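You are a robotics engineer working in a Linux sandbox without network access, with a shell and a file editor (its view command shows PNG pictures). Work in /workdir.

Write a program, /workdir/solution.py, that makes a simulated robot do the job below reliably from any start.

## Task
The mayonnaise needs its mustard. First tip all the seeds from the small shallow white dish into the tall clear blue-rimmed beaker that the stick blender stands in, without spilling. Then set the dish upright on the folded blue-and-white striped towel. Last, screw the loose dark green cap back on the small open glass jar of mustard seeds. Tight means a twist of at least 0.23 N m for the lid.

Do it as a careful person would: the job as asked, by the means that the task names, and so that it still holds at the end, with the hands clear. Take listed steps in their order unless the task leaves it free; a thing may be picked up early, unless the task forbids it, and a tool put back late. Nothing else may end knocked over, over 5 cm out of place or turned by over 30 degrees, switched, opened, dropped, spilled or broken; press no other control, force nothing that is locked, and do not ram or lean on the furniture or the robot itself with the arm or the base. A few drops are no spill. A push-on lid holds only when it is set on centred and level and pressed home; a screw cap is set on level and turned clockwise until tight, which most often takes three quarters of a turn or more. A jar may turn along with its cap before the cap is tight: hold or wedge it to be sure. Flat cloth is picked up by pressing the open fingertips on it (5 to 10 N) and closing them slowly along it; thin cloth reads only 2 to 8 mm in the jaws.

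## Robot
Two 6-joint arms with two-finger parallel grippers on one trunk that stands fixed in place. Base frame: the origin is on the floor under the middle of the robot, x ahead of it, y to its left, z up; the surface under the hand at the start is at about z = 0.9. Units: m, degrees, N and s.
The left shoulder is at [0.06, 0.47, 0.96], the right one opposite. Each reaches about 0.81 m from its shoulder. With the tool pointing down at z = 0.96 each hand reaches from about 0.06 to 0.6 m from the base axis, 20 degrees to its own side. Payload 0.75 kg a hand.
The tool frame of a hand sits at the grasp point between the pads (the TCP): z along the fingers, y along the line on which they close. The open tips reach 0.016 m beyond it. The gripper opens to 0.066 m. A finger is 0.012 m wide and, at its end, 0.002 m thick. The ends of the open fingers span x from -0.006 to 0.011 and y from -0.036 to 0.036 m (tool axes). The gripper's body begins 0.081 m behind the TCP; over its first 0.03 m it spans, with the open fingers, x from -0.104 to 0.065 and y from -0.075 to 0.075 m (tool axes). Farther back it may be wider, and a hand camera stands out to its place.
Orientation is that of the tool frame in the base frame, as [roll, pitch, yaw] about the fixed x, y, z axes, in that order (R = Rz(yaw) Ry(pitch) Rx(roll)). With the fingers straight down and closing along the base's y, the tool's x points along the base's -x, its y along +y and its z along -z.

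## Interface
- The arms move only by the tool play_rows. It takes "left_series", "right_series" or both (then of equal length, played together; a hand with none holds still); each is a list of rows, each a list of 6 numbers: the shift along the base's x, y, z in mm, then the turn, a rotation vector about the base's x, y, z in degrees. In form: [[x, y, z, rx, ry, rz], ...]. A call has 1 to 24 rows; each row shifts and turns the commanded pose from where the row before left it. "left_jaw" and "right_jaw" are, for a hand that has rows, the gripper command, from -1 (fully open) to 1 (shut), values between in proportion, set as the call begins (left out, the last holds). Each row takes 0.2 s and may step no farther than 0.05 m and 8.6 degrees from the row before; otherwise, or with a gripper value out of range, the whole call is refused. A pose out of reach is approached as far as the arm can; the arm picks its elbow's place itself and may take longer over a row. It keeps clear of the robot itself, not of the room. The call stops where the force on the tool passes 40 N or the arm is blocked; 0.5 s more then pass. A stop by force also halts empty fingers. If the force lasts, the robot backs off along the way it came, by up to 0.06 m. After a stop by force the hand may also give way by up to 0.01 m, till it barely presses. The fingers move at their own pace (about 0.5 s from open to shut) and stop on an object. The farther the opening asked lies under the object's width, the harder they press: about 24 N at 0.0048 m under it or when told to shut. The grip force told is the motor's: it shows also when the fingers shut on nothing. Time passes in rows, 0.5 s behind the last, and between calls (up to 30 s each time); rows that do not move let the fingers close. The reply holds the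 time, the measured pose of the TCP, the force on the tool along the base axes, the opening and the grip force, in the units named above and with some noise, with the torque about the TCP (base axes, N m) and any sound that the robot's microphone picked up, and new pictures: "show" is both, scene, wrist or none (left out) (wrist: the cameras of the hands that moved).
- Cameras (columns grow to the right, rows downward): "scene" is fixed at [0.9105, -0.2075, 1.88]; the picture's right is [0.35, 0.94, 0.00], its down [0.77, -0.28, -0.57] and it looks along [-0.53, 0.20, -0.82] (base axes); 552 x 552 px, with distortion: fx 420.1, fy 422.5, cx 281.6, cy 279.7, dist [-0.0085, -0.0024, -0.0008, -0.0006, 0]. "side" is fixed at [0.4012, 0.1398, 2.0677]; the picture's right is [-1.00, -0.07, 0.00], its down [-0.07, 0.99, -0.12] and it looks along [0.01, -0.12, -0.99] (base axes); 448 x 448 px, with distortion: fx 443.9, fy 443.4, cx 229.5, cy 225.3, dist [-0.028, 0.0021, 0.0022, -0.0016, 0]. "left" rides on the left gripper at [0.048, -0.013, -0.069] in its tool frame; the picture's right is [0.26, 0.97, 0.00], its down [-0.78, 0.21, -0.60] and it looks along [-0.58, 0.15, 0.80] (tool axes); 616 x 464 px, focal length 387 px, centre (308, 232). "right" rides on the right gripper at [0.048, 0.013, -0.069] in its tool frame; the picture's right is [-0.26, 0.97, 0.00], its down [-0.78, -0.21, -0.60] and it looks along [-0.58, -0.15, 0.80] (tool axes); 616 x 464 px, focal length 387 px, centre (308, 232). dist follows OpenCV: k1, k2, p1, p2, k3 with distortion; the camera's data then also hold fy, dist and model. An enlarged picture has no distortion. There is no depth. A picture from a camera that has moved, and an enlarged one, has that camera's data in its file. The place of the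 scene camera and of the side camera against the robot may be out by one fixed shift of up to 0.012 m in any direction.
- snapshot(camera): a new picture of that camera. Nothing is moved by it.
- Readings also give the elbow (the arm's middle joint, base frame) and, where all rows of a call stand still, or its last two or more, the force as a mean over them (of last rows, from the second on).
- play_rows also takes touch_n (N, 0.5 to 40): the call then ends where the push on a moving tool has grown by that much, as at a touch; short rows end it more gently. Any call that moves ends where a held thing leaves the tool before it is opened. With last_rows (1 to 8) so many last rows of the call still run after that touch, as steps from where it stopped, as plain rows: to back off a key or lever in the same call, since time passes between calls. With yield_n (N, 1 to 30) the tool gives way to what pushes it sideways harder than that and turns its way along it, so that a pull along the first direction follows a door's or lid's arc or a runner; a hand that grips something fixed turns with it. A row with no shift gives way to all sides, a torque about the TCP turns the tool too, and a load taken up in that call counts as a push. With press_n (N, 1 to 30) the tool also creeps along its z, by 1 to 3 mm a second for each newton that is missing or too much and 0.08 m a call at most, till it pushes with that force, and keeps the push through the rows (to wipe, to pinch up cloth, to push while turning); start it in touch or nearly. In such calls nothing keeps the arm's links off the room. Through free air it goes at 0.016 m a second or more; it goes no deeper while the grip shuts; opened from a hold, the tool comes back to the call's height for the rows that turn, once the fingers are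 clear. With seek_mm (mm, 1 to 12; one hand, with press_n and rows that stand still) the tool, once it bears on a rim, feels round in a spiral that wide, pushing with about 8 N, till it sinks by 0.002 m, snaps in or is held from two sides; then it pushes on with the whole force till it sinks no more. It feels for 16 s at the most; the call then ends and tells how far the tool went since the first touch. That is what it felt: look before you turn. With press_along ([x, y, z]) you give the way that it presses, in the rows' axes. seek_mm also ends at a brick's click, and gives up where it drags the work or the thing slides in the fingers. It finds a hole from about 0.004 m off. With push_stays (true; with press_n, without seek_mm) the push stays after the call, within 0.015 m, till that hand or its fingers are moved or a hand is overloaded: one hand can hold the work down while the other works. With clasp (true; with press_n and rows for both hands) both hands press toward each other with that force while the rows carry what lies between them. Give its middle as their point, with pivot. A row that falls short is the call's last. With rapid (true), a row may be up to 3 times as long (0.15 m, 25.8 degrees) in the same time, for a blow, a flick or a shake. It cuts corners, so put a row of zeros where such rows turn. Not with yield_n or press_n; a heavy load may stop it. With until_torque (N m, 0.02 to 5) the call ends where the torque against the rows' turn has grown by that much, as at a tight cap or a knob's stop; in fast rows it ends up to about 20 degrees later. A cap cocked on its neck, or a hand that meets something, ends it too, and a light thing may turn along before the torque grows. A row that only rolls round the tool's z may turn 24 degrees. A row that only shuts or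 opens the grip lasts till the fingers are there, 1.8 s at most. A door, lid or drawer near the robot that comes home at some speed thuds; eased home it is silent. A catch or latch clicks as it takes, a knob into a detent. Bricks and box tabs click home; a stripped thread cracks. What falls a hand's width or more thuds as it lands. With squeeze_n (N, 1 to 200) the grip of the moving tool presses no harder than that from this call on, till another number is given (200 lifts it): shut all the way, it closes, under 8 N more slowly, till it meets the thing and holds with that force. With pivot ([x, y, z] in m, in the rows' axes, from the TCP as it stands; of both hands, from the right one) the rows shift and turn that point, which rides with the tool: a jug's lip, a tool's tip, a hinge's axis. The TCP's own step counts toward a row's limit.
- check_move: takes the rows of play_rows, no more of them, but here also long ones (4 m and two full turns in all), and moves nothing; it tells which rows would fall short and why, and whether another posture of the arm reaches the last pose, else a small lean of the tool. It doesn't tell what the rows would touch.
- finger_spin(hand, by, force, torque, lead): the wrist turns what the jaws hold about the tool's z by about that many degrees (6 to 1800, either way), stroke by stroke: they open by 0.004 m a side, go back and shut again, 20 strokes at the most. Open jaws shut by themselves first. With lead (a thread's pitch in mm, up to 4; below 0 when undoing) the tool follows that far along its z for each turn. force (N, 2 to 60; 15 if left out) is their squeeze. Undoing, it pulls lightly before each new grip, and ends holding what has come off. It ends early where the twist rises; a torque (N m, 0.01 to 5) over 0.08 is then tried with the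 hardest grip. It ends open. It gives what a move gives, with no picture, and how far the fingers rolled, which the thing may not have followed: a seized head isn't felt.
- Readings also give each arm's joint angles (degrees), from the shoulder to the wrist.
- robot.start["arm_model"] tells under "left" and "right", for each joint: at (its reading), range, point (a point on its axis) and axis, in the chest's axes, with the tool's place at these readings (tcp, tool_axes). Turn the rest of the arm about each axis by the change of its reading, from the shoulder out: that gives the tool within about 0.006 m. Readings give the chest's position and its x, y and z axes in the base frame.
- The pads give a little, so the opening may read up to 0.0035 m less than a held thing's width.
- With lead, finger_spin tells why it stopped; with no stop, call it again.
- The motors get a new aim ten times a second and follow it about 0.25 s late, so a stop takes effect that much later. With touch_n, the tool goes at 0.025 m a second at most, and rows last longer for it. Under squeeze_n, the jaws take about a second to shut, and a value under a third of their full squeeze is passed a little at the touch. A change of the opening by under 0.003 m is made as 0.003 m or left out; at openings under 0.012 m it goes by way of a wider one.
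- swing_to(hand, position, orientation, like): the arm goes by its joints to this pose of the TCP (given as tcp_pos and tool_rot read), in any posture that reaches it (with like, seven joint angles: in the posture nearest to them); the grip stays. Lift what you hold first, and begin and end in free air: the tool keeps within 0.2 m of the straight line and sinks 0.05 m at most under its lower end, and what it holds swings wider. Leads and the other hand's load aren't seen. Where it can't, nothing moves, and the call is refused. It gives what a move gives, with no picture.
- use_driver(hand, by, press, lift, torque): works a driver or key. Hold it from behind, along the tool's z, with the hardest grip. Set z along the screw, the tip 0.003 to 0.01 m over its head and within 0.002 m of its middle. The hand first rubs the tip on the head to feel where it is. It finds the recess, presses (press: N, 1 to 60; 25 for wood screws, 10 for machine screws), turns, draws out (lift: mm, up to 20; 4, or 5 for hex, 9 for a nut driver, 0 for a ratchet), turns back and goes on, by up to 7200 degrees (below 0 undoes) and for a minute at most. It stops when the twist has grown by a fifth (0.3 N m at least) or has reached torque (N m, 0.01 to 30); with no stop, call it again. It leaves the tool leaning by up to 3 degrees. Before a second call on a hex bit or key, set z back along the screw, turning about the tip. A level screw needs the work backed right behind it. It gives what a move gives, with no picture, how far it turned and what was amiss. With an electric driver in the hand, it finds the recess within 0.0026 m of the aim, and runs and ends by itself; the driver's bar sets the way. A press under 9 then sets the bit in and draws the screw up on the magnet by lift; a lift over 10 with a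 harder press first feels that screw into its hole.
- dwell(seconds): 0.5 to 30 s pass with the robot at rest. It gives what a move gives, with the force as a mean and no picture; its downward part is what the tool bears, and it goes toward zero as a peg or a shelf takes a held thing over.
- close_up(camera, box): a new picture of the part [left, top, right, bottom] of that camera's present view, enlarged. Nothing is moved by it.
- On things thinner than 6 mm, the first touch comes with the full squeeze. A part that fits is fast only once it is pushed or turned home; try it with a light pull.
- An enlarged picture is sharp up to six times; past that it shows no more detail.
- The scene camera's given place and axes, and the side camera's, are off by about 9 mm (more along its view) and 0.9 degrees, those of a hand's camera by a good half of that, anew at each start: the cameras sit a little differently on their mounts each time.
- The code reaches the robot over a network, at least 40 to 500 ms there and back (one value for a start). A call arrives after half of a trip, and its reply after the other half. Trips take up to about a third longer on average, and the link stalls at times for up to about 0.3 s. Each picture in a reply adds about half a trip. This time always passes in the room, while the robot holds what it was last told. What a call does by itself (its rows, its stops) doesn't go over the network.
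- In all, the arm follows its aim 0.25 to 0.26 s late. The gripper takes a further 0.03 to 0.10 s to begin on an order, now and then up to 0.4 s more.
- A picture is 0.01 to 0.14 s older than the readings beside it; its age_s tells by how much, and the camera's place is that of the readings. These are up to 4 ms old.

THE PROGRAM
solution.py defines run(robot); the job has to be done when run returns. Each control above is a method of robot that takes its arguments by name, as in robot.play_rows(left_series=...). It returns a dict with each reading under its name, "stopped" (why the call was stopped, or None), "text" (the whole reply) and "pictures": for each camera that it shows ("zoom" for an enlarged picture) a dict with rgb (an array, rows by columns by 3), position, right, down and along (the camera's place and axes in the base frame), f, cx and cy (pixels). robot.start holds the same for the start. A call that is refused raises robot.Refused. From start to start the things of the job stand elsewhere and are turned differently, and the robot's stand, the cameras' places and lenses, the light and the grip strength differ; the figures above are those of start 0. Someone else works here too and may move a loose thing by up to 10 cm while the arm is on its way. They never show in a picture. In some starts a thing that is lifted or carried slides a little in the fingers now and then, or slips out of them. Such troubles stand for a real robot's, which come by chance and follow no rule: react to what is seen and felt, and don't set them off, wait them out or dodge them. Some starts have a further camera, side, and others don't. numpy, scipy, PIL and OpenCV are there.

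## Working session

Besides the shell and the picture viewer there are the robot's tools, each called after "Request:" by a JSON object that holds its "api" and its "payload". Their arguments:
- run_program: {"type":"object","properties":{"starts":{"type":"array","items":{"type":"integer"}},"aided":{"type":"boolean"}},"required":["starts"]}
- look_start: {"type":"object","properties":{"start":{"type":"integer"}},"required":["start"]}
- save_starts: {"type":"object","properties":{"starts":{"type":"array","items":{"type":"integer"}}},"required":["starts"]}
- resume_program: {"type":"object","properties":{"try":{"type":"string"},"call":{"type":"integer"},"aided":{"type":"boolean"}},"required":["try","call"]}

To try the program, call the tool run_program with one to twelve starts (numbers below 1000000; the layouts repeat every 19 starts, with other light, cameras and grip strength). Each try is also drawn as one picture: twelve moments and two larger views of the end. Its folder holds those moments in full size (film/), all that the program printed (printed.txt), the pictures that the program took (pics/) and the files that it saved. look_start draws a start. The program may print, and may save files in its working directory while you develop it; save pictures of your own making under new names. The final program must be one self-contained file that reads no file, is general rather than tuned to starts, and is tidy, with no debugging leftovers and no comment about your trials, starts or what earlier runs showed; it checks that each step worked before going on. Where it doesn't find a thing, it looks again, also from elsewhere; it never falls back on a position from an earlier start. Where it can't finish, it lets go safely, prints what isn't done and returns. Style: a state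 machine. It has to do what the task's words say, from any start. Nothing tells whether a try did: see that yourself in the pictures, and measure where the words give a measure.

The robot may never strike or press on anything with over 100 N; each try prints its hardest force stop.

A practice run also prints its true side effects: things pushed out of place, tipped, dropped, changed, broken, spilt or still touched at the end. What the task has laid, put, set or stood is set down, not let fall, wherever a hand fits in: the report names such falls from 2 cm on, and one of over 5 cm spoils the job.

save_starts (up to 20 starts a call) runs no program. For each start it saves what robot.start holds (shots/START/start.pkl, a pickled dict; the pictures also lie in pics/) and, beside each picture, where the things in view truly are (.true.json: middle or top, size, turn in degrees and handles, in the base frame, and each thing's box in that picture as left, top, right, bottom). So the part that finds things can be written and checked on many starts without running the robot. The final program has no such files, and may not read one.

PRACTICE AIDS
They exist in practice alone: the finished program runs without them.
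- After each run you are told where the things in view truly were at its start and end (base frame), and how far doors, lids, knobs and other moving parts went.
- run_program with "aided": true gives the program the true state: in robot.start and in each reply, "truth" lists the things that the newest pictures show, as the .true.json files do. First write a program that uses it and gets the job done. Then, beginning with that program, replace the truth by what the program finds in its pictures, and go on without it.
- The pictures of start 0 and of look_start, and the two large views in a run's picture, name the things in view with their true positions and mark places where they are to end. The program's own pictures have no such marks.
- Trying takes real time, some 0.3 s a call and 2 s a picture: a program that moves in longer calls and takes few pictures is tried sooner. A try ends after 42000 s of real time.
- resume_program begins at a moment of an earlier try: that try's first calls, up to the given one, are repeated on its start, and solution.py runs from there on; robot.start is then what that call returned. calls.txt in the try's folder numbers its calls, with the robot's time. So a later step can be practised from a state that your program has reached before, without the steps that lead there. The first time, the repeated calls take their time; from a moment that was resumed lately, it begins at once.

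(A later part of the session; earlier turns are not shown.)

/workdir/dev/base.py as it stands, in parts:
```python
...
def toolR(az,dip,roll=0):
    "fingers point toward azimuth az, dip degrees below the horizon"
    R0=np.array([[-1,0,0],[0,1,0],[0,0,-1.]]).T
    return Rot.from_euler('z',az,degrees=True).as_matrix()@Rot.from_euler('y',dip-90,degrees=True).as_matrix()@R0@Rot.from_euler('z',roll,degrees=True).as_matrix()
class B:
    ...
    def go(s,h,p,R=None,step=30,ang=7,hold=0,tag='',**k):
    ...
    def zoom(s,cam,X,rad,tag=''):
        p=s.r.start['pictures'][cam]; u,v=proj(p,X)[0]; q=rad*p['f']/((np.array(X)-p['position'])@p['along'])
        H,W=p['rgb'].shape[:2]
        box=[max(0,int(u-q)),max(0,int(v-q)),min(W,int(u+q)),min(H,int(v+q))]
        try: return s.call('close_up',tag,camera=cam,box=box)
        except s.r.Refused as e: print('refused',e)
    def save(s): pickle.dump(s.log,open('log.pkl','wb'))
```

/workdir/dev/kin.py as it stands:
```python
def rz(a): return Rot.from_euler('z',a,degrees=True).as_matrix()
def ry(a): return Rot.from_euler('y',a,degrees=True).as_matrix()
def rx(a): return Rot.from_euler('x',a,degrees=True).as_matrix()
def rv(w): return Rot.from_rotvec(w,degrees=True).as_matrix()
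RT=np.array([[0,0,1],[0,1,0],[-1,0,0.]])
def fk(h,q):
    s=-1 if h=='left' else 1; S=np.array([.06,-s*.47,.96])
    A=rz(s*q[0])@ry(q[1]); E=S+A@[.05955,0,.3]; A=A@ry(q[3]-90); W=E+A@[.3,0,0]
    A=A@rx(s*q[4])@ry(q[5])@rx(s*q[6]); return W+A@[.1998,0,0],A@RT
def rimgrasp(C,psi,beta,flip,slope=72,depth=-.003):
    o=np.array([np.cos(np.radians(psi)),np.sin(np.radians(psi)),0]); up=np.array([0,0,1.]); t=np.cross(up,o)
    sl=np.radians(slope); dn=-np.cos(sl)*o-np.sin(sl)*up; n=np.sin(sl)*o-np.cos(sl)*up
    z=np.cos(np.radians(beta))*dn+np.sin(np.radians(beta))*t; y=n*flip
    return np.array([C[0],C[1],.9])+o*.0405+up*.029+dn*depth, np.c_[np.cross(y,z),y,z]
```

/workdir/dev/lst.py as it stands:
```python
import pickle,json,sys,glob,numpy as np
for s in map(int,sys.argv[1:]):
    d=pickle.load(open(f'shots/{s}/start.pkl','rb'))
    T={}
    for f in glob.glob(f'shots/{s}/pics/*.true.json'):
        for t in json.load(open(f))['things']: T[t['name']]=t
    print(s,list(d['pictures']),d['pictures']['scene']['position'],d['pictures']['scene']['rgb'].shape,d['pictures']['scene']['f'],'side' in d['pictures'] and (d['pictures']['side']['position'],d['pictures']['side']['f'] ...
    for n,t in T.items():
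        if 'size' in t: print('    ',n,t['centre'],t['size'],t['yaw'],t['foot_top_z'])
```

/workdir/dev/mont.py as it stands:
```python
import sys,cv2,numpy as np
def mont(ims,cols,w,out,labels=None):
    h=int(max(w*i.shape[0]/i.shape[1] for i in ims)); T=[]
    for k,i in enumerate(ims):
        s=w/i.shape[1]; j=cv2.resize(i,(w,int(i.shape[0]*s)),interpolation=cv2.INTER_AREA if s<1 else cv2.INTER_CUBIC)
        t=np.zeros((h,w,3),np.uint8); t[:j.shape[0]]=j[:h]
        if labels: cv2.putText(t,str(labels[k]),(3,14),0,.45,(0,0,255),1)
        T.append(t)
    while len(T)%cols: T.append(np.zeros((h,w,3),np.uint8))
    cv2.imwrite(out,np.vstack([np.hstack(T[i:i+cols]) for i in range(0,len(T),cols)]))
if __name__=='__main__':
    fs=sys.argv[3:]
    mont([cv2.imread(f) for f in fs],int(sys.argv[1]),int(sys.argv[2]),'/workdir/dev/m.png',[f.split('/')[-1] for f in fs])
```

Request:
{"api": "run_program", "payload": {"starts": [13], "aided": true}}

```text
start 13: the program ran to its end; ended at 48 s after 27 calls; force stops 0; side effects: seed dish is still touched; picture: runs/003_start13/film.png
truly, at the start (base frame, m): dish of mustard seeds middle [0.477, 0.125, 0.915], turned -180.0 degrees; blending beaker middle [0.643, 0.228, 0.977], turned -90.0 degrees; folded tea towel middle [0.339, -0.244, 0.908], turned 174.0 degrees; mustard seed jar middle [0.362, -0.004, 0.95], turned -80.0 degrees; lid middle [0.42, 0.2, 0.909], turned -90.0 degrees; double base unit drawer middle [0.478, -0.337, 0.778], slid to 0.0 (shut 0.0, open 0.475); top drawer middle [0.479, 0.315, 0.78], slid to 0.0 (shut 0.0, open 0.475)
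truly, at the end (base frame, m): dish of mustard seeds middle [0.47, 0.12, 0.934], turned 170.0 degrees; blending beaker middle [0.643, 0.228, 0.977], turned -90.0 degrees; folded tea towel middle [0.339, -0.244, 0.908], turned 174.0 degrees; mustard seed jar middle [0.362, -0.004, 0.95], turned -80.0 degrees; lid middle [0.42, 0.2, 0.909], turned -90.0 degrees; blender shaft middle [0.67, 0.237, 1.0], turned -70.0 degrees; top drawer middle [0.479, 0.315, 0.78], slid to 0.0 (shut 0.0, open 0.475); flowered cup middle [0.778, 0.141, 0.943], turned -70.0 degrees; stick blender middle [0.719, 0.254, 1.171], turned -70.0 degrees; milk jug middle [0.652, -0.143, 0.95], turned -70.0 degrees; blender turbo key middle [0.695, 0.246, 1.203], slid to -0.0 (shut 0.0, open 0.002); second drawer middle [0.479, 0.315, 0.636], slid to 0.0 (shut 0.0, open 0.475); blender on key middle [0.701, 0.248, 1.227], slid to -0.0 (shut 0.0, open 0.002); blender cord middle [0.809, 0.331, 0.957]; speed dial middle [0.732, 0.259, 1.269], turned to 0.0 degrees (shut 0.0, open 160.0); double base unit drawer middle [0.478, -0.337, 0.778], slid to 0.0 (shut 0.0, open 0.475)
truly, parts that move: double base unit drawer slides from 0 (shut) to 475 (open) mm: 0 at the start, 0 to 0 on the way, 0 at the end; top drawer slides from 0 (shut) to 475 (open) mm: 0 at the start, 0 to 0 on the way, 0 at the end; blender turbo key slides from 0 (shut) to 2 (open) mm: -0 at the start, -0 to -0 on the way, -0 at the end; blender on key slides from 0 (shut) to 2 (open) mm: -0 at the start, -0 to -0 on the way, -0 at the end; second drawer slides from 0 (shut) to 475 (open) mm: 0 at the start, 0 to 0 on the way, 0 at the end; speed dial turns from 0 (shut) to 160 (open) degrees: 0 at the start, 0 to 0 on the way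, 0 at the end
```

```bash
cd /workdir; d=$(ls -d runs/* | tail -1); grep -v '^ *$' $d/printed.txt | cut -c1-220; cd $d/pics; python3 ../../../dev/mont.py 3 420 $(ls *.png | grep -v ^000)
```

```text
a left t 3.1 cmd [0.42 0.2  1.  ] err [-5.2  2.3  0.4] [0.1 0.4 0.5] F [-11.3, 10.8, -4.0] [0.27, 0.2, 0.02] w 0.0659 0.1
still left t 4.0 cmd [0.42 0.2  1.  ] err [-4.4  1.   0. ] [0.1 0.3 0.4] F [-12.2, 9.6, -3.3] [0.25, 0.22, 0.0] w 0.0659 0.1
still left t 4.9 cmd [0.42 0.2  1.  ] err [-4.3  0.8  0.1] [0.1 0.3 0.4] F [-11.0, 9.1, -2.0] [0.24, 0.2, 0.02] w 0.0659 0.0
[0, 0, 0.1] left t 6.4 cmd [0.42 0.2  1.1 ] err [-2.5 -1.  -2.1] [-0.1  0.1  0.2] F [-15.2, 12.3, -10.6] [-0.06, -0.23, 0.0] w 0.0659 0.1
[0, 0, 0] left t 7.3 cmd [0.42 0.2  1.1 ] err [-2.3 -1.3 -1.6] [-0.1  0.1  0.2] F [-15.3, 13.4, -11.0] [-0.15, -0.24, -0.01] w 0.0659 0.1
[0, 0, 0] left t 8.2 cmd [0.42 0.2  1.1 ] err [-2.3 -1.4 -1.5] [-0.1  0.1  0.1] F [-13.7, 10.3, -10.7] [-0.13, -0.27, -0.02] w 0.0659 0.1
[0, 0, -0.002] left t 9.1 cmd [0.42  0.2   1.098] err [-2.2 -1.6  0.5] [-0.1  0.1  0.1] F [-3.4, 2.5, 1.9] [0.25, 0.21, -0.02] w 0.0659 0.0
[0, 0, -0.002] left t 10.1 cmd [0.42  0.2   1.096] err [-1.6 -1.9 -1.6] [-0.   0.1  0.1] F [6.6, -4.9, 8.4] [0.23, 0.22, 0.02] w 0.0659 0.0
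[0, 0, -0.002] left t 11.0 cmd [0.42  0.2   1.094] err [-1.1 -2.1 -2.5] [0.  0.2 0.2] F [6.9, -6.6, 7.8] [0.24, 0.22, 0.05] w 0.0659 0.1
[0.002, 0, 0] left t 11.9 cmd [0.422 0.2   1.094] err [-2.3 -1.6 -2.2] [-0.   0.1  0.2] F [-15.9, 10.8, -10.3] [-0.13, -0.26, 0.05] w 0.0659 0.0
[0.002, 0, 0] left t 12.8 cmd [0.424 0.2   1.094] err [-2.  -1.4 -2.8] [-0.1  0.1  0.1] F [-16.7, 11.2, -11.4] [-0.12, -0.28, 0.06] w 0.0659 0.0
[-0.002, 0, 0] left t 13.7 cmd [0.422 0.2   1.094] err [ 0.  -1.3 -2.7] [-0.   0.1  0.1] F [-4.3, 3.0, -2.6] [-0.03, -0.14, 0.01] w 0.0659 0.1
[-0.002, 0, 0] left t 14.6 cmd [0.42  0.2   1.094] err [ 1.8 -1.1 -4.7] [0.1 0.3 0.1] F [8.1, -6.4, 8.7] [0.26, 0.23, -0.03] w 0.0659 0.1
[0, 0.002, 0] left t 15.6 cmd [0.42  0.202 1.094] err [ 1.4 -2.7 -8.3] [0.3 0.6 0.1] F [11.6, -10.5, 8.7] [0.23, 0.23, 0.0] w 0.0659 0.1
[0, 0.002, 0] left t 16.5 cmd [0.42  0.204 1.094] err [ 1.6 -3.5 -9.7] [0.5 0.9 0.2] F [13.3, -11.0, 7.4] [0.1, 0.25, 0.03] w 0.0659 0.0
[0, 0, 0] left t 17.4 cmd [0.42  0.204 1.094] err [ 1.8 -3.  -9.8] [0.7 0.8 0.2] F [12.1, -9.0, 7.7] [0.05, 0.22, 0.01] w 0.0659 0.1
long left t 21.3 cmd [0.42  0.204 1.094] err [  1.7  -2.5 -10. ] [0.7 0.8 0.2] F [9.4, -7.6, 5.8] [0.05, 0.19, 0.0] w 0.0659 0.1
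[0.4216 0.2019 1.0843] [0.4217 0.2015 1.084 ]
pre left t 24.4 cmd [0.4637 0.1891 0.9757] err [ -1.0073  -0.3    -15.1436] [1.  1.2 0.1] F [12.9, -8.2, -0.1] [0.19, 0.24, -0.1] w 0.0659 0.1
pre2 left t 26.4 cmd [0.4773 0.1761 0.9524] err [-2.8795  3.9212 -5.2718] [0.6 0.6 0.2] F [-11.1, 6.7, 0.7] [0.21, 0.25, -0.1] w 0.0299 0.1
   dish [0.477, 0.125, 0.915] 0 -180.0 [0.9, 0.93] {}
in left t 29.7 cmd [0.4909 0.1631 0.929 ] err [-5.6518  2.8424 -4.8   ] [0.7 0.6 0.1] F [-10.2, 6.8, 0.4] [0.17, 0.26, -0.12] w 0.0299 0.1
   dish [0.477, 0.125, 0.915] 0 180.0 [0.9, 0.93] {}
shut left t 32.2 cmd [0.4909 0.1631 0.929 ] err [-4.5518  1.3424 -3.1   ] [-0.1  0.5  0.4] F [-5.2, 3.1, 2.8] [0.07, 0.26, -0.09] w 0.0108 33.4
   dish [0.472, 0.119, 0.917] 4 174.0 [0.898, 0.935] {}
lift left t 36.3 cmd [0.4909 0.1631 0.969 ] err [ -4.8518   1.7424 -23.9   ] [ 1.4  2.1 -0.1] F [0.0, -0.7, -9.9] [-0.16, -0.19, 0.09] w 0.0094 33.5
   dish [0.469, 0.121, 0.93] 9 170.0 [0.905, 0.954] {}
   dish [0.47, 0.12, 0.934] 10 170.0 [0.909, 0.959] {}
[33.1, 14.9, 0.0, 99.7, 13.5, 29.8, 9.2]
```

View /workdir/dev/m.png

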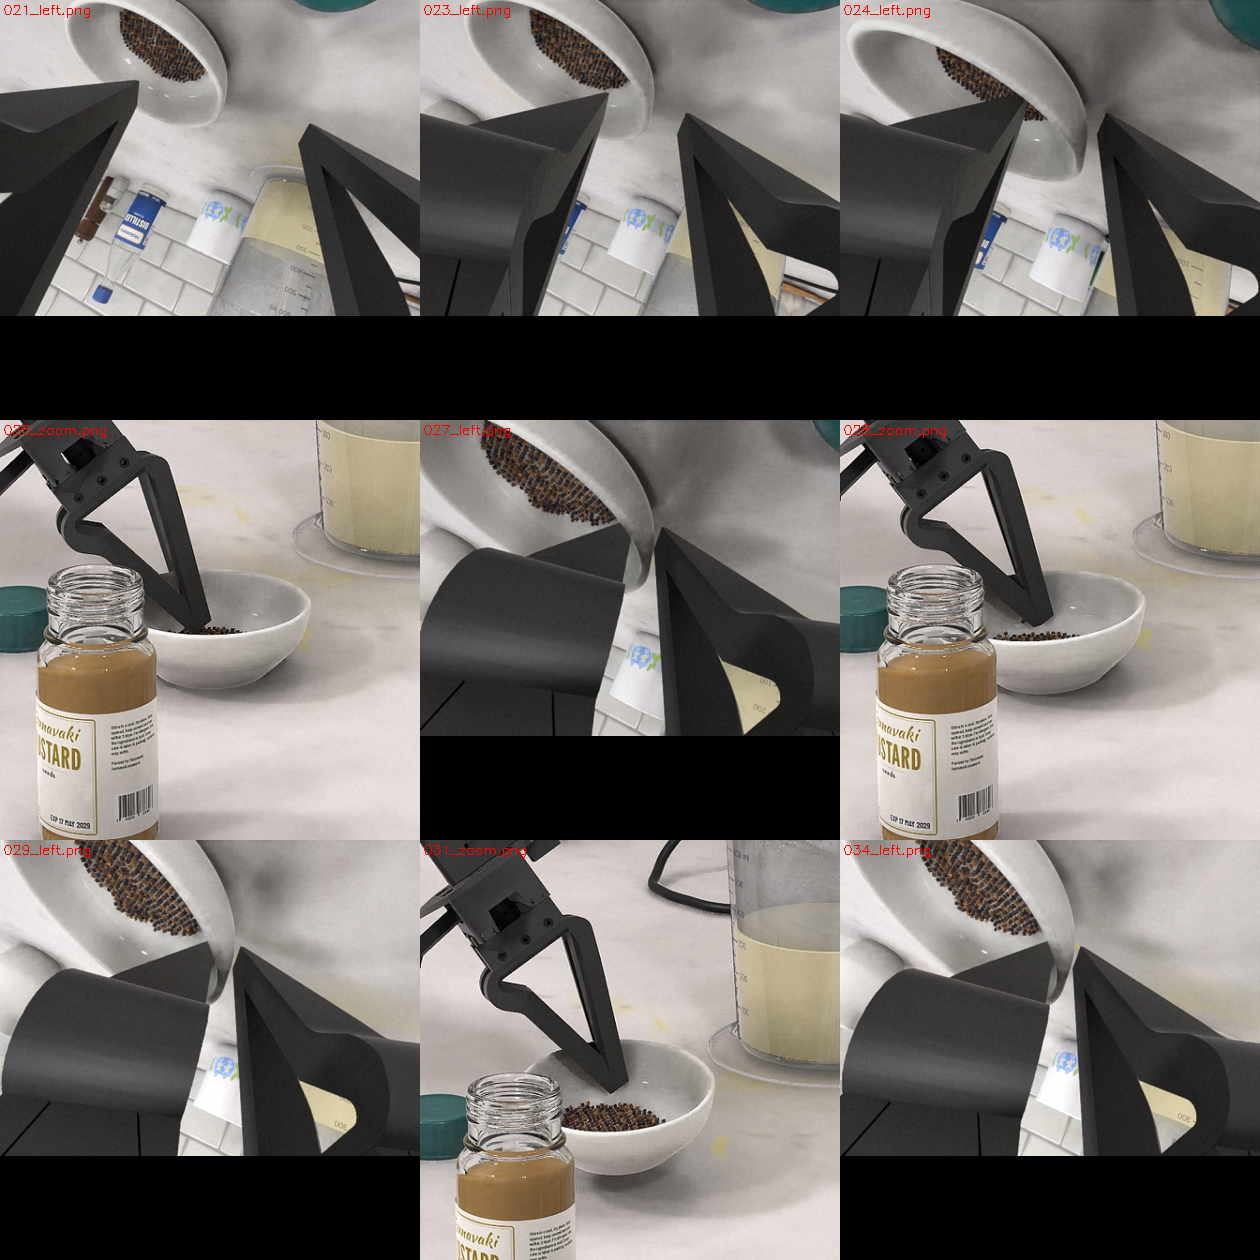

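```bash
cd /workdir; cat >> dev/kin.py <<'E'
def ik(h,p,R,near=None):
    s=-1 if h=='left' else 1; W=p-.1998*R[:,2]-[.06,-s*.47,.96]
    a=np.degrees(np.arctan2(W[1],W[0])); r=np.hypot(W[0],W[1]); d=np.hypot(r,W[2]); U=np.hypot(.05955,.3); off=np.degrees(np.arctan2(.05955,.3))
    if d>U+.3: return None
    q2=np.degrees(np.arctan2(r,W[2])-np.arccos((U*U+d*d-.09)/(2*U*d)))-off
    q4=180-np.degrees(np.arccos((U*U+.09-d*d)/(2*U*.3)))+off
    M=(rz(a)@ry(q2+q4-90)).T@R@RT.T
    e=Rot.from_matrix(M).as_euler('XYX',degrees=True)
    w=lambda x:(x+180)%360-180
    Q=[np.array([s*a,q2,0,q4,s*e[0],e[1],s*e[2]]),np.array([s*a,q2,0,q4,w(s*e[0]+180),-e[1],w(s*e[2]+180)])]
    return Q[0] if near is None else min(Q,key=lambda q:np.abs(q-near).sum())
E
cat > dev/t3.py <<'E'
import sys; sys.path.insert(0,'dev')
from base import *
exec(open('dev/kin.py').read())
np.set_printoptions(precision=2,suppress=True,linewidth=200,formatter={'float':lambda x:f'{x:6.2f}'})
for f in sys.argv[1:]:
    log=pickle.load(open(f+'/log.pkl','rb')); h='left'
    pose=lambda r:(np.array(r[h+'_tcp_pos']),Rot.from_euler('xyz',r[h+'_tool_rot'],degrees=True).as_matrix())
    p,R=pose(log[0][2]); I=[0,1,3,4,5,6]
    for t,k,r in log[1:]:
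        if h+'_tcp_pos' not in r: continue
        qm=ik(h,*pose(r),np.array(r[h+'_joint angles'])); q0=ik(h,p,R,qm); dl=np.zeros(7)
        for row in k.get(h+'_series',[]):
            qa=ik(h,p,R,qm); p=p+np.array(row[:3])/1000; R=rv(row[3:])@R
            if any(row): dl=ik(h,p,R,qm)-qa
        qc=ik(h,p,R,qm)
        print(f'{t[:14]:14}','last',dl[I],'err',(qm-qc)[I])
E
python3 dev/t3.py runs/002_start13 runs/003_start13
```

```text
a              last [  1.76   5.10  -6.21  -0.01   1.06  -1.42] err [  0.04  -0.57   0.95   0.00  -0.28   0.34]
still          last [  0.00   0.00   0.00   0.00   0.00   0.00] err [  0.07  -0.46   0.74  -0.00  -0.28   0.37]
still          last [  0.00   0.00   0.00   0.00   0.00   0.00] err [  0.09  -0.43   0.67   0.00  -0.24   0.39]
still          last [  0.00   0.00   0.00   0.00   0.00   0.00] err [  0.10  -0.41   0.62  -0.00  -0.21   0.40]
b              last [  0.00   0.24   4.73   0.00  -4.98  -0.00] err [  0.10   0.45   1.05   0.03  -0.60   0.29]
c              last [  0.00   0.72   2.79  -0.00  -3.51  -0.00] err [  0.13  -0.67   0.75   0.09  -0.48   0.21]
d              last [  0.00   0.83  -5.89   0.00   5.06  -0.00] err [  0.16  -0.28   1.67   0.02  -0.89   0.26]
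e              last [ -3.90  -4.42   6.87   5.78  -8.15  -7.20] err [  0.26   0.87   0.07  -0.38   0.32   0.32]
f              last [  2.63   3.56  -0.62   0.27  -2.99  -0.05] err [  0.23  -0.89   1.31  -0.50  -0.30   0.95]
g              last [  0.00  -0.21  -5.50  -0.68   5.66   1.02] err [  0.34   1.06   1.60  -0.18  -0.88   0.35]
h              last [ -2.01   2.49  -3.54  -2.33   1.19   3.62] err [  0.25  -0.34   1.57   0.10  -1.04   0.12]
a              last [  1.61   4.49  -4.09  -0.01  -0.45  -1.31] err [  0.11  -0.86   1.21   0.12   0.04   0.60]
still          last [  0.00   0.00   0.00   0.00   0.00   0.00] err [  0.19  -0.63   0.95   0.11  -0.02   0.58]
still          last [  0.00   0.00   0.00   0.00   0.00   0.00] err [  0.20  -0.59   0.87   0.11   0.02   0.59]
[0, 0, 0.1]    last [  0.00   1.41  -7.06  -0.00   5.65  -0.00] err [  0.25  -0.52   1.22   0.10  -0.70   0.48]
[0, 0, 0]      last [  0.00   0.00   0.00   0.00   0.00   0.00] err [  0.26  -0.40   0.93   0.10  -0.54   0.49]
[0, 0, 0]      last [  0.00   0.00   0.00   0.00   0.00   0.00] err [  0.27  -0.37   0.87   0.10  -0.51   0.40]
[0, 0, -0.002] last [  0.00  -0.14   0.62   0.00  -0.47   0.00] err [  0.29  -0.18   0.18   0.10  -0.00   0.41]
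[0, 0, -0.002] last [  0.00  -0.14   0.61  -0.00  -0.47  -0.00] err [  0.27  -0.05   0.40   0.11  -0.25   0.40]
[0, 0, -0.002] last [  0.00  -0.13   0.60  -0.00  -0.47   0.00] err [  0.25   0.12   0.31   0.11  -0.23   0.48]
[0.002, 0, 0]  last [ -0.15   0.42  -0.64   0.00   0.23  -0.15] err [  0.29  -0.28   0.87   0.11  -0.49   0.52]
[0.002, 0, 0]  last [ -0.15   0.42  -0.66   0.00   0.23  -0.15] err [  0.25  -0.39   1.15   0.10  -0.77   0.37]
[-0.002, 0, 0] last [  0.15  -0.42   0.66  -0.00  -0.23   0.15] err [  0.09   0.12   0.35   0.11  -0.37   0.21]
[-0.002, 0, 0] last [  0.15  -0.42   0.64  -0.00  -0.23   0.15] err [ -0.07   0.51   0.13   0.11  -0.35   0.05]
[0, 0.002, 0]  last [ -0.20  -0.31   0.48   0.00  -0.17  -0.20] err [  0.11   0.82   0.36   0.13  -0.49   0.24]
[0, 0.002, 0]  last [ -0.21  -0.30   0.47   0.00  -0.16  -0.21] err [  0.18   1.17   0.10   0.14  -0.27   0.41]
[0, 0, 0]      last [  0.00   0.00   0.00   0.00   0.00   0.00] err [  0.20   1.14   0.17  -0.07  -0.31   0.38]
long           last [  0.00   0.00   0.00   0.00   0.00   0.00] err [  0.16   1.03   0.38  -0.07  -0.41   0.34]
pre            last [ -0.27   0.22   5.46   4.20 -10.93  -1.58] err [  0.22   1.53   0.40  -0.48  -0.45   0.52]
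pre2           last [  0.58   5.00  -2.02   0.84  -3.01  -0.67] err [ -0.10  -0.11   0.89  -0.57  -0.02   0.49]
in             last [  0.07   0.73  -0.40   0.12  -0.34  -0.09] err [  0.23  -0.39   1.22  -1.02  -0.10   1.02]
shut           last [  0.00   0.00   0.00   0.00   0.00   0.00] err [  0.19  -0.38   1.14   0.05  -0.48   0.56]
lift           last [  0.00  -0.32  -0.45  -0.32   0.75   0.37] err [  0.17   1.75   1.30   0.00  -0.52  -0.06]
dwell          last [  0.00   0.00   0.00   0.00   0.00   0.00] err [  0.21   1.46   0.98  -0.15  -0.46   0.08]
```

Request:
{"api": "save_starts", "payload": {"starts": [19,20,21,22,23,24,25,26,27,28,29,30,31,32,33,34,35,36,37,38]}}

```text
shots/19: start.pkl, pics/000_scene.true.json, pics/000_right.true.json, pics/000_left.true.json, pics/000_side.true.json
shots/20: start.pkl, pics/000_scene.true.json, pics/000_right.true.json, pics/000_left.true.json, pics/000_side.true.json
shots/21: start.pkl, pics/000_scene.true.json, pics/000_right.true.json, pics/000_left.true.json, pics/000_side.true.json
shots/22: start.pkl, pics/000_scene.true.json, pics/000_right.true.json, pics/000_left.true.json, pics/000_side.true.json
shots/23: start.pkl, pics/000_scene.true.json, pics/000_right.true.json, pics/000_left.true.json, pics/000_side.true.json
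shots/24: start.pkl, pics/000_scene.true.json, pics/000_right.true.json, pics/000_left.true.json, pics/000_side.true.json
shots/25: start.pkl, pics/000_scene.true.json, pics/000_right.true.json, pics/000_left.true.json, pics/000_side.true.json
shots/26: start.pkl, pics/000_scene.true.json, pics/000_right.true.json, pics/000_left.true.json, pics/000_side.true.json
shots/27: start.pkl, pics/000_scene.true.json, pics/000_right.true.json, pics/000_left.true.json, pics/000_side.true.json
shots/28: start.pkl, pics/000_scene.true.json, pics/000_right.true.json, pics/000_left.true.json, pics/000_side.true.json
shots/29: start.pkl, pics/000_scene.true.json, pics/000_right.true.json, pics/000_left.true.json, pics/000_side.true.json
shots/30: start.pkl, pics/000_scene.true.json, pics/000_right.true.json, pics/000_left.true.json, pics/000_side.true.json
shots/31: start.pkl, pics/000_scene.true.json, pics/000_right.true.json, pics/000_left.true.json, pics/000_side.true.json
shots/32: start.pkl, pics/000_scene.true.json, pics/000_right.true.json, pics/000_left.true.json, pics/000_side.true.json
shots/33: start.pkl, pics/000_scene.true.json, pics/000_right.true.json, pics/000_left.true.json, pics/000_side.true.json
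shots/34: start.pkl, pics/000_scene.true.json, pics/000_right.true.json, pics/000_left.true.json, pics/000_side.true.json
shots/35: start.pkl, pics/000_scene.true.json, pics/000_right.true.json, pics/000_left.true.json, pics/000_side.true.json
shots/36: start.pkl, pics/000_scene.true.json, pics/000_right.true.json, pics/000_left.true.json, pics/000_side.true.json
shots/37: start.pkl, pics/000_scene.true.json, pics/000_right.true.json, pics/000_left.true.json, pics/000_side.true.json
shots/38: start.pkl, pics/000_scene.true.json, pics/000_right.true.json, pics/000_left.true.json, pics/000_side.true.json
```

```bash
cd /workdir; python3 dev/lst.py 19 20 | cut -c1-150; ls shots/*/pics/000_side.png | wc -l; cat > dev/t4.py <<'E'
import sys; sys.path.insert(0,'dev')
from base import *
out=[]
for h in('left','right'):
    im=None
    for s in range(0,39):
        d=pickle.load(open(f'shots/{s}/start.pkl','rb')); p=d['pictures'][h]
        R=Rot.from_euler('xyz',d[h+'_tool_rot'],degrees=True).as_matrix()
        if s<3: print(h,R.T@(p['position']-d[h+'_tcp_pos']),R.T@p['right'],R.T@p['along'],p['f'])
        if im is None: im=p['rgb'][...,::-1].copy()
        if s>12: continue
        m=(cv2.GaussianBlur(p['rgb'].max(2),(0,0),1)<110).astype(np.uint8)
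        cs,_=cv2.findContours(m,cv2.RETR_EXTERNAL,cv2.CHAIN_APPROX_NONE)
        cv2.drawContours(im,[c for c in cs if cv2.contourArea(c)>8000],-1,tuple(map(int,np.random.randint(0,255,3))),1)
    out.append(im)
cv2.imwrite('dev/m.png',np.hstack(out))
E
python3 dev/t4.py
```

```text
19 ['scene', 'right', 'left', 'side'] [ 0.7372 -0.6122  1.7396] (552, 552, 3) 482.3 (array([ 0.5553, -0.049 ,  2.0614]), 432.8) [0.3006, 0.4703, 1.157
     dish of mustard seeds [0.485, 0.097, 0.915] [0.085, 0.083, 0.03] 118.0 [0.9, 0.93]
     blending beaker [0.643, 0.228, 0.977] [0.118, 0.118, 0.154] -90.0 [0.9, 1.054]
     folded tea towel [0.444, -0.195, 0.908] [0.158, 0.164, 0.017] 80.0 [0.899, 0.917]
     mustard seed jar [0.314, 0.012, 0.95] [0.043, 0.043, 0.1] 101.0 [0.9, 1.0]
     lid [0.42, 0.2, 0.909] [0.039, 0.039, 0.018] -90.0 [0.9, 0.918]
20 ['scene', 'right', 'left', 'side'] [0.0463 0.6384 1.7228] (552, 552, 3) 500.2 (array([ 0.4222, -0.0842,  2.0735]), 412.6) [0.3002, 0.4705, 1.1579] 
     dish of mustard seeds [0.455, 0.104, 0.915] [0.085, 0.083, 0.03] 178.0 [0.9, 0.93]
     blending beaker [0.643, 0.228, 0.977] [0.118, 0.118, 0.154] -90.0 [0.9, 1.054]
     folded tea towel [0.482, -0.12, 0.908] [0.158, 0.164, 0.017] -8.0 [0.899, 0.917]
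     mustard seed jar [0.288, 0.015, 0.95] [0.043, 0.043, 0.1] -153.0 [0.9, 1.0]
     lid [0.42, 0.2, 0.909] [0.039, 0.039, 0.018] -90.0 [0.9, 0.918]
39
left [ 0.0477 -0.0125 -0.0694] [ 0.2568  0.9665 -0.0011] [-0.5762  0.154   0.8026] 387.2
left [ 0.0478 -0.013  -0.0694] [0.2547 0.967  0.0008] [-0.5778  0.1516  0.802 ] 387.2
left [ 0.0478 -0.0128 -0.0693] [ 0.2588  0.9659 -0.0007] [-0.5761  0.1549  0.8025] 387.2
right [ 0.0479  0.0123 -0.07  ] [-0.256   0.9667 -0.0004] [-0.5768 -0.1524  0.8026] 387.2
right [ 0.0475  0.0131 -0.0701] [-0.2576  0.9662 -0.0008] [-0.578  -0.1534  0.8015] 387.2
right [ 0.048   0.0126 -0.07  ] [-0.2534  0.9673 -0.0006] [-0.5776 -0.1509  0.8023] 387.2
```

View /workdir/dev/m.png

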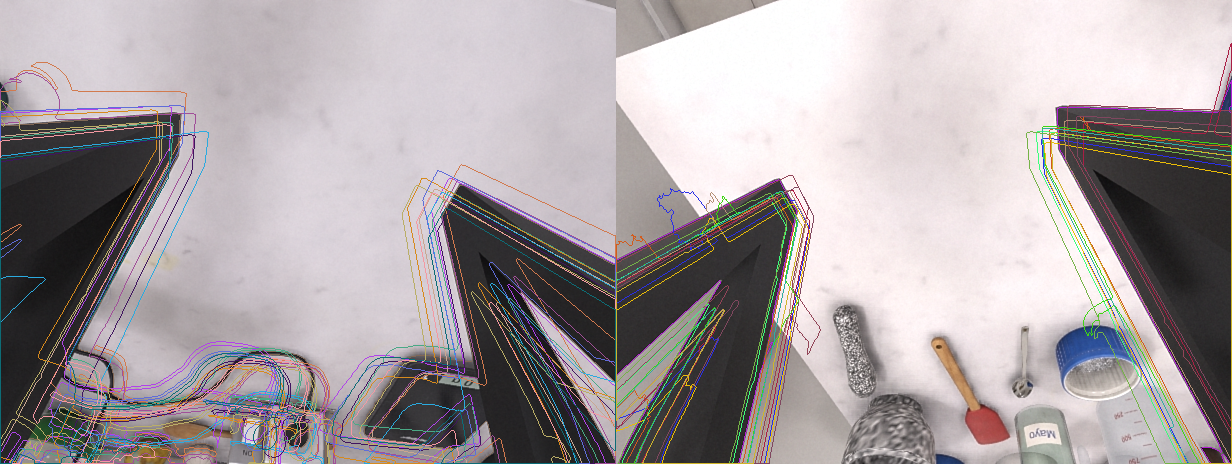

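```bash
cd /workdir; cat > dev/e3.py <<'E'
def run(robot):
    b=B(robot); rng=np.random.default_rng(int(robot.start['pictures']['scene']['f']*10))
    try:
        G=lambda n:np.array(b.T[n]['centre'])
        for cam in ('scene','side'):
            if cam not in robot.start['pictures']: continue
            for n,r in(('dish of mustard seeds',.09),('mustard seed jar',.09),('lid',.09),('blending beaker',.15),('folded tea towel',.16)):
                if n in b.T: b.zoom(cam,G(n),r,cam+':'+n)
        def look(h,X,dist,daz,dip,roll,tag):
            s=1 if h=='left' else -1
            az=np.degrees(np.arctan2(X[1]-s*.47,X[0]-.06)); R=toolR(az+daz,dip,roll)
            d=np.array([-.045,s*.013,.089]); d/=np.linalg.norm(d)
            while True:
                p=X-R@(np.array([.048,-s*.013,-.069])+dist*d)
                if p[2]>1.05 or h=='right' and p[2]>.97: break
                dist+=.01
            if ik(h,p,R) is None: return
            b.go(h,p,R,hold=4,show='wrist',tag=tag)
        b.go('left',[.33,.3,1.12],toolR(-35,100),hold=4,show='wrist',tag='over')
        for n,t in(('lid','lid'),('dish of mustard seeds','dish'),('mustard seed jar','jar')):
            for dist,daz,dip,roll in((.2,0,90,0),(.3,0,90,0),(.22,-30,75,0),(.22,0,80,60),(.22,0,65,130),(.22,0,85,0),(.22,0,80,-60),(.22,20,70,0)):
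                look('left',G(n),dist,daz,dip,roll,t)
        K=G('blending beaker')+[0,0,.077]
        b.go('left',[.4,.3,1.15],toolR(-25,80),hold=4,show='wrist',tag='beaker')
        for dist,daz,dip,roll in((.25,0,60,0),(.28,15,70,0)): look('left',K,dist,daz,dip,roll,'beaker')
        def wander(h,c,az,dip,n):
            p=np.array(c); R=toolR(az,dip); b.go(h,p,R,hold=4,tag='w0')
            for i in range(n):
                if i%3==0: p=np.array(c)+rng.uniform(-1,1,3)*[.07,.12,.03]; R=toolR(az+rng.uniform(-20,20),dip+rng.uniform(-20,20),rng.uniform(-30,30))
                else: k=rng.choice([.3,1]); p=p+rng.normal(0,.008*k,3); R=rv(rng.normal(0,1.5*k,3))@R
                q=ik(h,p,R)
                if q is not None and q[3]>25: b.go(h,p,R,hold=4,tag='w')
        wander('left',[.36,.16,1.12],-45,65,36)
        b.go('left',[.3,.47,1.157],toolR(0,90),hold=4,show='wrist',tag='home')
        b.go('right',[.25,-.35,1.12],toolR(35,90),hold=4,show='wrist',tag='over')
        look('right',G('folded tea towel'),.3,0,90,0,'towel')
        for dist,daz,dip,roll in((.3,0,65,0),(.25,0,55,0)): look('right',G('mustard seed jar'),dist,daz,dip,roll,'jar')
        wander('right',[.32,-.06,1.17],55,35,24)
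    finally: b.save(); print(' \n'*1500)
E
cat dev/base.py dev/kin.py dev/e3.py > solution.py
```

```text
(no output)
```

Request:
{"api": "run_program", "payload": {"starts": [0,2,5,7,8,10], "aided": true}}

```text
start 0: the program ran to its end; ended at 215 s after 104 calls; force stops 0; side effects: none; picture: runs/005_start0/film.png
truly, at the start (base frame, m): dish of mustard seeds middle [0.485, 0.097, 0.915], turned 118.0 degrees; blending beaker middle [0.643, 0.228, 0.977], turned -90.0 degrees; folded tea towel middle [0.444, -0.195, 0.908], turned 80.0 degrees; mustard seed jar middle [0.314, 0.012, 0.95], turned 101.0 degrees; lid middle [0.42, 0.2, 0.909], turned -90.0 degrees; double base unit drawer middle [0.478, -0.337, 0.778], slid to 0.0 (shut 0.0, open 0.475); top drawer middle [0.479, 0.315, 0.78], slid to 0.0 (shut 0.0, open 0.475)
truly, at the end (base frame, m): dish of mustard seeds middle [0.485, 0.097, 0.915], turned 118.0 degrees; blending beaker middle [0.643, 0.228, 0.977], turned -90.0 degrees; folded tea towel middle [0.444, -0.195, 0.908], turned 80.0 degrees; mustard seed jar middle [0.314, 0.012, 0.95], turned 101.0 degrees; lid middle [0.42, 0.2, 0.909], turned -90.0 degrees; milk jug middle [0.652, -0.143, 0.95], turned -70.0 degrees; blender shaft middle [0.67, 0.237, 1.0], turned -70.0 degrees; blender turbo key middle [0.695, 0.246, 1.203], slid to -0.0 (shut 0.0, open 0.002); top drawer middle [0.479, 0.315, 0.78], slid to 0.0 (shut 0.0, open 0.475); blender on key middle [0.701, 0.248, 1.227], slid to -0.0 (shut 0.0, open 0.002); stick blender middle [0.719, 0.254, 1.171], turned -70.0 degrees
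truly, parts that move: double base unit drawer slides from 0 (shut) to 475 (open) mm: 0 at the start, 0 to 0 on the way, 0 at the end; top drawer slides from 0 (shut) to 475 (open) mm: 0 at the start, 0 to 0 on the way, 0 at the end; blender turbo key slides from 0 (shut) to 2 (open) mm: -0 at the start, -0 to -0 on the way, -0 at the end; blender on key slides from 0 (shut) to 2 (open) mm: -0 at the start, -0 to -0 on the way, -0 at the end; speed dial turns from 0 (shut) to 160 (open) degrees: 0 at the start, 0 to 0 on the way, 0 at the end

start 2: the program ran to its end; ended at 225 s after 105 calls; force stops 0; side effects: none; picture: runs/005_start2/film.png
truly, at the start (base frame, m): dish of mustard seeds middle [0.464, 0.113, 0.915], turned -144.0 degrees; blending beaker middle [0.643, 0.278, 0.977], turned -90.0 degrees; folded tea towel middle [0.41, -0.136, 0.908], turned -145.0 degrees; mustard seed jar middle [0.338, 0.052, 0.95], turned 164.0 degrees; lid middle [0.42, 0.25, 0.909], turned -90.0 degrees; top drawer middle [0.479, 0.365, 0.78], slid to 0.0 (shut 0.0, open 0.475); blender turbo key middle [0.695, 0.296, 1.203], slid to -0.0 (shut 0.0, open 0.002); blender shaft middle [0.67, 0.287, 1.0], turned -70.0 degrees; blender on key middle [0.701, 0.298, 1.227], slid to -0.0 (shut 0.0, open 0.002); pestle middle [0.63, -0.62, 0.919], turned -10.0 degrees; stick blender middle [0.719, 0.304, 1.171], turned -70.0 degrees
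truly, at the end (base frame, m): dish of mustard seeds middle [0.464, 0.113, 0.915], turned -144.0 degrees; blending beaker middle [0.643, 0.278, 0.977], turned -90.0 degrees; folded tea towel middle [0.41, -0.136, 0.908], turned -145.0 degrees; mustard seed jar middle [0.338, 0.052, 0.95], turned 164.0 degrees; lid middle [0.42, 0.25, 0.909], turned -90.0 degrees; top drawer middle [0.479, 0.365, 0.78], slid to 0.0 (shut 0.0, open 0.475); blender turbo key middle [0.695, 0.296, 1.203], slid to -0.0 (shut 0.0, open 0.002); blender shaft middle [0.67, 0.287, 1.0], turned -70.0 degrees; blender on key middle [0.701, 0.298, 1.227], slid to -0.0 (shut 0.0, open 0.002); stick blender middle [0.719, 0.304, 1.171], turned -70.0 degrees; milk jug middle [0.652, -0.093, 0.95], turned -70.0 degrees
truly, parts that move: top drawer slides from 0 (shut) to 475 (open) mm: 0 at the start, 0 to 0 on the way, 0 at the end; blender turbo key slides from 0 (shut) to 2 (open) mm: -0 at the start, -0 to -0 on the way, -0 at the end; blender on key slides from 0 (shut) to 2 (open) mm: -0 at the start, -0 to -0 on the way, -0 at the end; speed dial turns from 0 (shut) to 160 (open) degrees: 0 at the start, 0 to 0 on the way, 0 at the end; second drawer slides from 0 (shut) to 475 (open) mm: 0 at the start, 0 to 0 on the way, 0 at the end; double base unit drawer slides from 0 (shut) to 475 (open) mm: 0 at the start, 0 to 0 on the way, 0 at the end

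start 5: the program ran to its end; ended at 211 s after 105 calls; force stops 0; side effects: none; picture: runs/005_start5/film.png
truly, at the start (base frame, m): dish of mustard seeds middle [0.5, 0.12, 0.915], turned -90.0 degrees; blending beaker middle [0.643, 0.278, 0.977], turned -90.0 degrees; folded tea towel middle [0.419, -0.163, 0.908], turned -63.0 degrees; mustard seed jar middle [0.412, 0.105, 0.95], turned 64.0 degrees; lid middle [0.42, 0.25, 0.909], turned -90.0 degrees; top drawer middle [0.479, 0.365, 0.78], slid to 0.0 (shut 0.0, open 0.475); blender turbo key middle [0.695, 0.296, 1.203], slid to -0.0 (shut 0.0, open 0.002); blender shaft middle [0.67, 0.287, 1.0], turned -70.0 degrees; pestle middle [0.63, -0.62, 0.919], turned -10.0 degrees; blender on key middle [0.701, 0.298, 1.227], slid to -0.0 (shut 0.0, open 0.002); stick blender middle [0.719, 0.304, 1.171], turned -70.0 degrees
truly, at the end (base frame, m): dish of mustard seeds middle [0.5, 0.12, 0.915], turned -90.0 degrees; blending beaker middle [0.643, 0.278, 0.977], turned -90.0 degrees; folded tea towel middle [0.419, -0.163, 0.908], turned -63.0 degrees; mustard seed jar middle [0.412, 0.105, 0.95], turned 64.0 degrees; lid middle [0.42, 0.25, 0.909], turned -90.0 degrees; milk jug middle [0.652, -0.093, 0.95], turned -70.0 degrees; double base unit drawer middle [0.478, -0.287, 0.778], slid to 0.0 (shut 0.0, open 0.475); top drawer middle [0.479, 0.365, 0.78], slid to 0.0 (shut 0.0, open 0.475); blender turbo key middle [0.695, 0.296, 1.203], slid to -0.0 (shut 0.0, open 0.002); blender shaft middle [0.67, 0.287, 1.0], turned -70.0 degrees; blender on key middle [0.701, 0.298, 1.227], slid to -0.0 (shut 0.0, open 0.002); stick blender middle [0.719, 0.304, 1.171],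 turned -70.0 degrees; ramekin of sugar middle [0.7, -0.33, 0.923], turned -90.0 degrees
truly, parts that move: top drawer slides from 0 (shut) to 475 (open) mm: 0 at the start, 0 to 0 on the way, 0 at the end; blender turbo key slides from 0 (shut) to 2 (open) mm: -0 at the start, -0 to -0 on the way, -0 at the end; blender on key slides from 0 (shut) to 2 (open) mm: -0 at the start, -0 to -0 on the way, -0 at the end; speed dial turns from 0 (shut) to 160 (open) degrees: 0 at the start, 0 to 0 on the way, 0 at the end; second drawer slides from 0 (shut) to 475 (open) mm: 0 at the start, 0 to 0 on the way, 0 at the end; double base unit drawer slides from 0 (shut) to 475 (open) mm: 0 at the start, 0 to 0 on the way, 0 at the end

start 7: the program ran to its end; ended at 214 s after 104 calls; force stops 0; side effects: none; picture: runs/005_start7/film.png
truly, at the start (base frame, m): dish of mustard seeds middle [0.441, 0.069, 0.915], turned -88.0 degrees; blending beaker middle [0.643, 0.228, 0.977], turned -90.0 degrees; folded tea towel middle [0.417, -0.156, 0.908], turned -96.0 degrees; mustard seed jar middle [0.281, 0.176, 0.95], turned 67.0 degrees; lid middle [0.42, 0.2, 0.909], turned -90.0 degrees; double base unit drawer middle [0.478, -0.337, 0.778], slid to 0.0 (shut 0.0, open 0.475); top drawer middle [0.479, 0.315, 0.78], slid to 0.0 (shut 0.0, open 0.475)
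truly, at the end (base frame, m): dish of mustard seeds middle [0.441, 0.069, 0.915], turned -88.0 degrees; blending beaker middle [0.643, 0.228, 0.977], turned -90.0 degrees; folded tea towel middle [0.417, -0.156, 0.908], turned -96.0 degrees; mustard seed jar middle [0.281, 0.176, 0.95], turned 67.0 degrees; lid middle [0.42, 0.2, 0.909], turned -90.0 degrees; milk jug middle [0.652, -0.143, 0.95], turned -70.0 degrees; top drawer middle [0.479, 0.315, 0.78], slid to 0.0 (shut 0.0, open 0.475)
truly, parts that move: double base unit drawer slides from 0 (shut) to 475 (open) mm: 0 at the start, 0 to 0 on the way, 0 at the end; top drawer slides from 0 (shut) to 475 (open) mm: 0 at the start, 0 to 0 on the way, 0 at the end; blender turbo key slides from 0 (shut) to 2 (open) mm: -0 at the start, -0 to -0 on the way, -0 at the end; blender on key slides from 0 (shut) to 2 (open) mm: -0 at the start, -0 to -0 on the way, -0 at the end; speed dial turns from 0 (shut) to 160 (open) degrees: 0 at the start, 0 to 0 on the way, 0 at the end; second drawer slides from 0 (shut) to 475 (open) mm: 0 at the start, 0 to 0 on the way, 0 at the end; socket switch turns from -9 (shut) to 9 (open) degrees: 9 at the start, 9 to 9 on the way, 9 at the end

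start 8: the program ran to its end; ended at 241 s after 102 calls; force stops 0; side effects: none; picture: runs/005_start8/film.png
truly, at the start (base frame, m): dish of mustard seeds middle [0.493, 0.084, 0.915], turned 0.0 degrees; blending beaker middle [0.643, 0.228, 0.977], turned -90.0 degrees; folded tea towel middle [0.375, -0.107, 0.908], turned 155.0 degrees; mustard seed jar middle [0.337, 0.128, 0.95], turned 21.0 degrees; lid middle [0.42, 0.2, 0.909], turned -90.0 degrees
truly, at the end (base frame, m): dish of mustard seeds middle [0.493, 0.084, 0.915], turned 0.0 degrees; blending beaker middle [0.643, 0.228, 0.977], turned -90.0 degrees; folded tea towel middle [0.375, -0.107, 0.908], turned 155.0 degrees; mustard seed jar middle [0.337, 0.128, 0.95], turned 21.0 degrees; lid middle [0.42, 0.2, 0.909], turned -90.0 degrees; blender turbo key middle [0.695, 0.246, 1.203], slid to -0.0 (shut 0.0, open 0.002); blender shaft middle [0.67, 0.237, 1.0], turned -70.0 degrees
truly, parts that move: top drawer slides from 0 (shut) to 475 (open) mm: 0 at the start, 0 to 0 on the way, 0 at the end; blender turbo key slides from 0 (shut) to 2 (open) mm: -0 at the start, -0 to -0 on the way, -0 at the end; blender on key slides from 0 (shut) to 2 (open) mm: -0 at the start, -0 to -0 on the way, -0 at the end; speed dial turns from 0 (shut) to 160 (open) degrees: 0 at the start, 0 to 0 on the way, 0 at the end; double base unit drawer slides from 0 (shut) to 475 (open) mm: 0 at the start, 0 to 0 on the way, 0 at the end; socket switch turns from -9 (shut) to 9 (open) degrees: 9 at the start, 9 to 9 on the way, 9 at the end

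start 10: the program ran to its end; ended at 213 s after 104 calls; force stops 0; side effects: none; picture: runs/005_start10/film.png
truly, at the start (base frame, m): dish of mustard seeds middle [0.469, 0.093, 0.915], turned -117.0 degrees; blending beaker middle [0.643, 0.228, 0.977], turned -90.0 degrees; folded tea towel middle [0.48, -0.111, 0.908], turned -177.0 degrees; mustard seed jar middle [0.367, 0.085, 0.95], turned 86.0 degrees; lid middle [0.42, 0.2, 0.909], turned -90.0 degrees; double base unit drawer middle [0.478, -0.337, 0.778], slid to 0.0 (shut 0.0, open 0.475); top drawer middle [0.479, 0.315, 0.78], slid to 0.0 (shut 0.0, open 0.475)
truly, at the end (base frame, m): dish of mustard seeds middle [0.469, 0.093, 0.915], turned -117.0 degrees; blending beaker middle [0.643, 0.228, 0.977], turned -90.0 degrees; folded tea towel middle [0.48, -0.111, 0.908], turned -177.0 degrees; mustard seed jar middle [0.367, 0.085, 0.95], turned 86.0 degrees; lid middle [0.42, 0.2, 0.909], turned -90.0 degrees; milk jug middle [0.652, -0.143, 0.95], turned -70.0 degrees; blender turbo key middle [0.695, 0.246, 1.203], slid to -0.0 (shut 0.0, open 0.002); blender on key middle [0.701, 0.248, 1.227], slid to -0.0 (shut 0.0, open 0.002); blender shaft middle [0.67, 0.237, 1.0], turned -70.0 degrees; stick blender middle [0.719, 0.254, 1.171], turned -70.0 degrees; speed dial middle [0.732, 0.259, 1.269], turned to 0.0 degrees (shut 0.0, open 160.0); top drawer middle [0.479, 0.315, 0.78], slid to 0.0 (shut 0.0, open 0.475)
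truly, parts that move: double base unit drawer slides from 0 (shut) to 475 (open) mm: 0 at the start, 0 to 0 on the way, 0 at the end; top drawer slides from 0 (shut) to 475 (open) mm: 0 at the start, 0 to 0 on the way, 0 at the end; blender turbo key slides from 0 (shut) to 2 (open) mm: -0 at the start, -0 to -0 on the way, -0 at the end; blender on key slides from 0 (shut) to 2 (open) mm: -0 at the start, -0 to -0 on the way, -0 at the end; speed dial turns from 0 (shut) to 160 (open) degrees: 0 at the start, 0 to 0 on the way, 0 at the end; socket switch turns from -9 (shut) to 9 (open) degrees: 9 at the start, 9 to 9 on the way, 9 at the end
```

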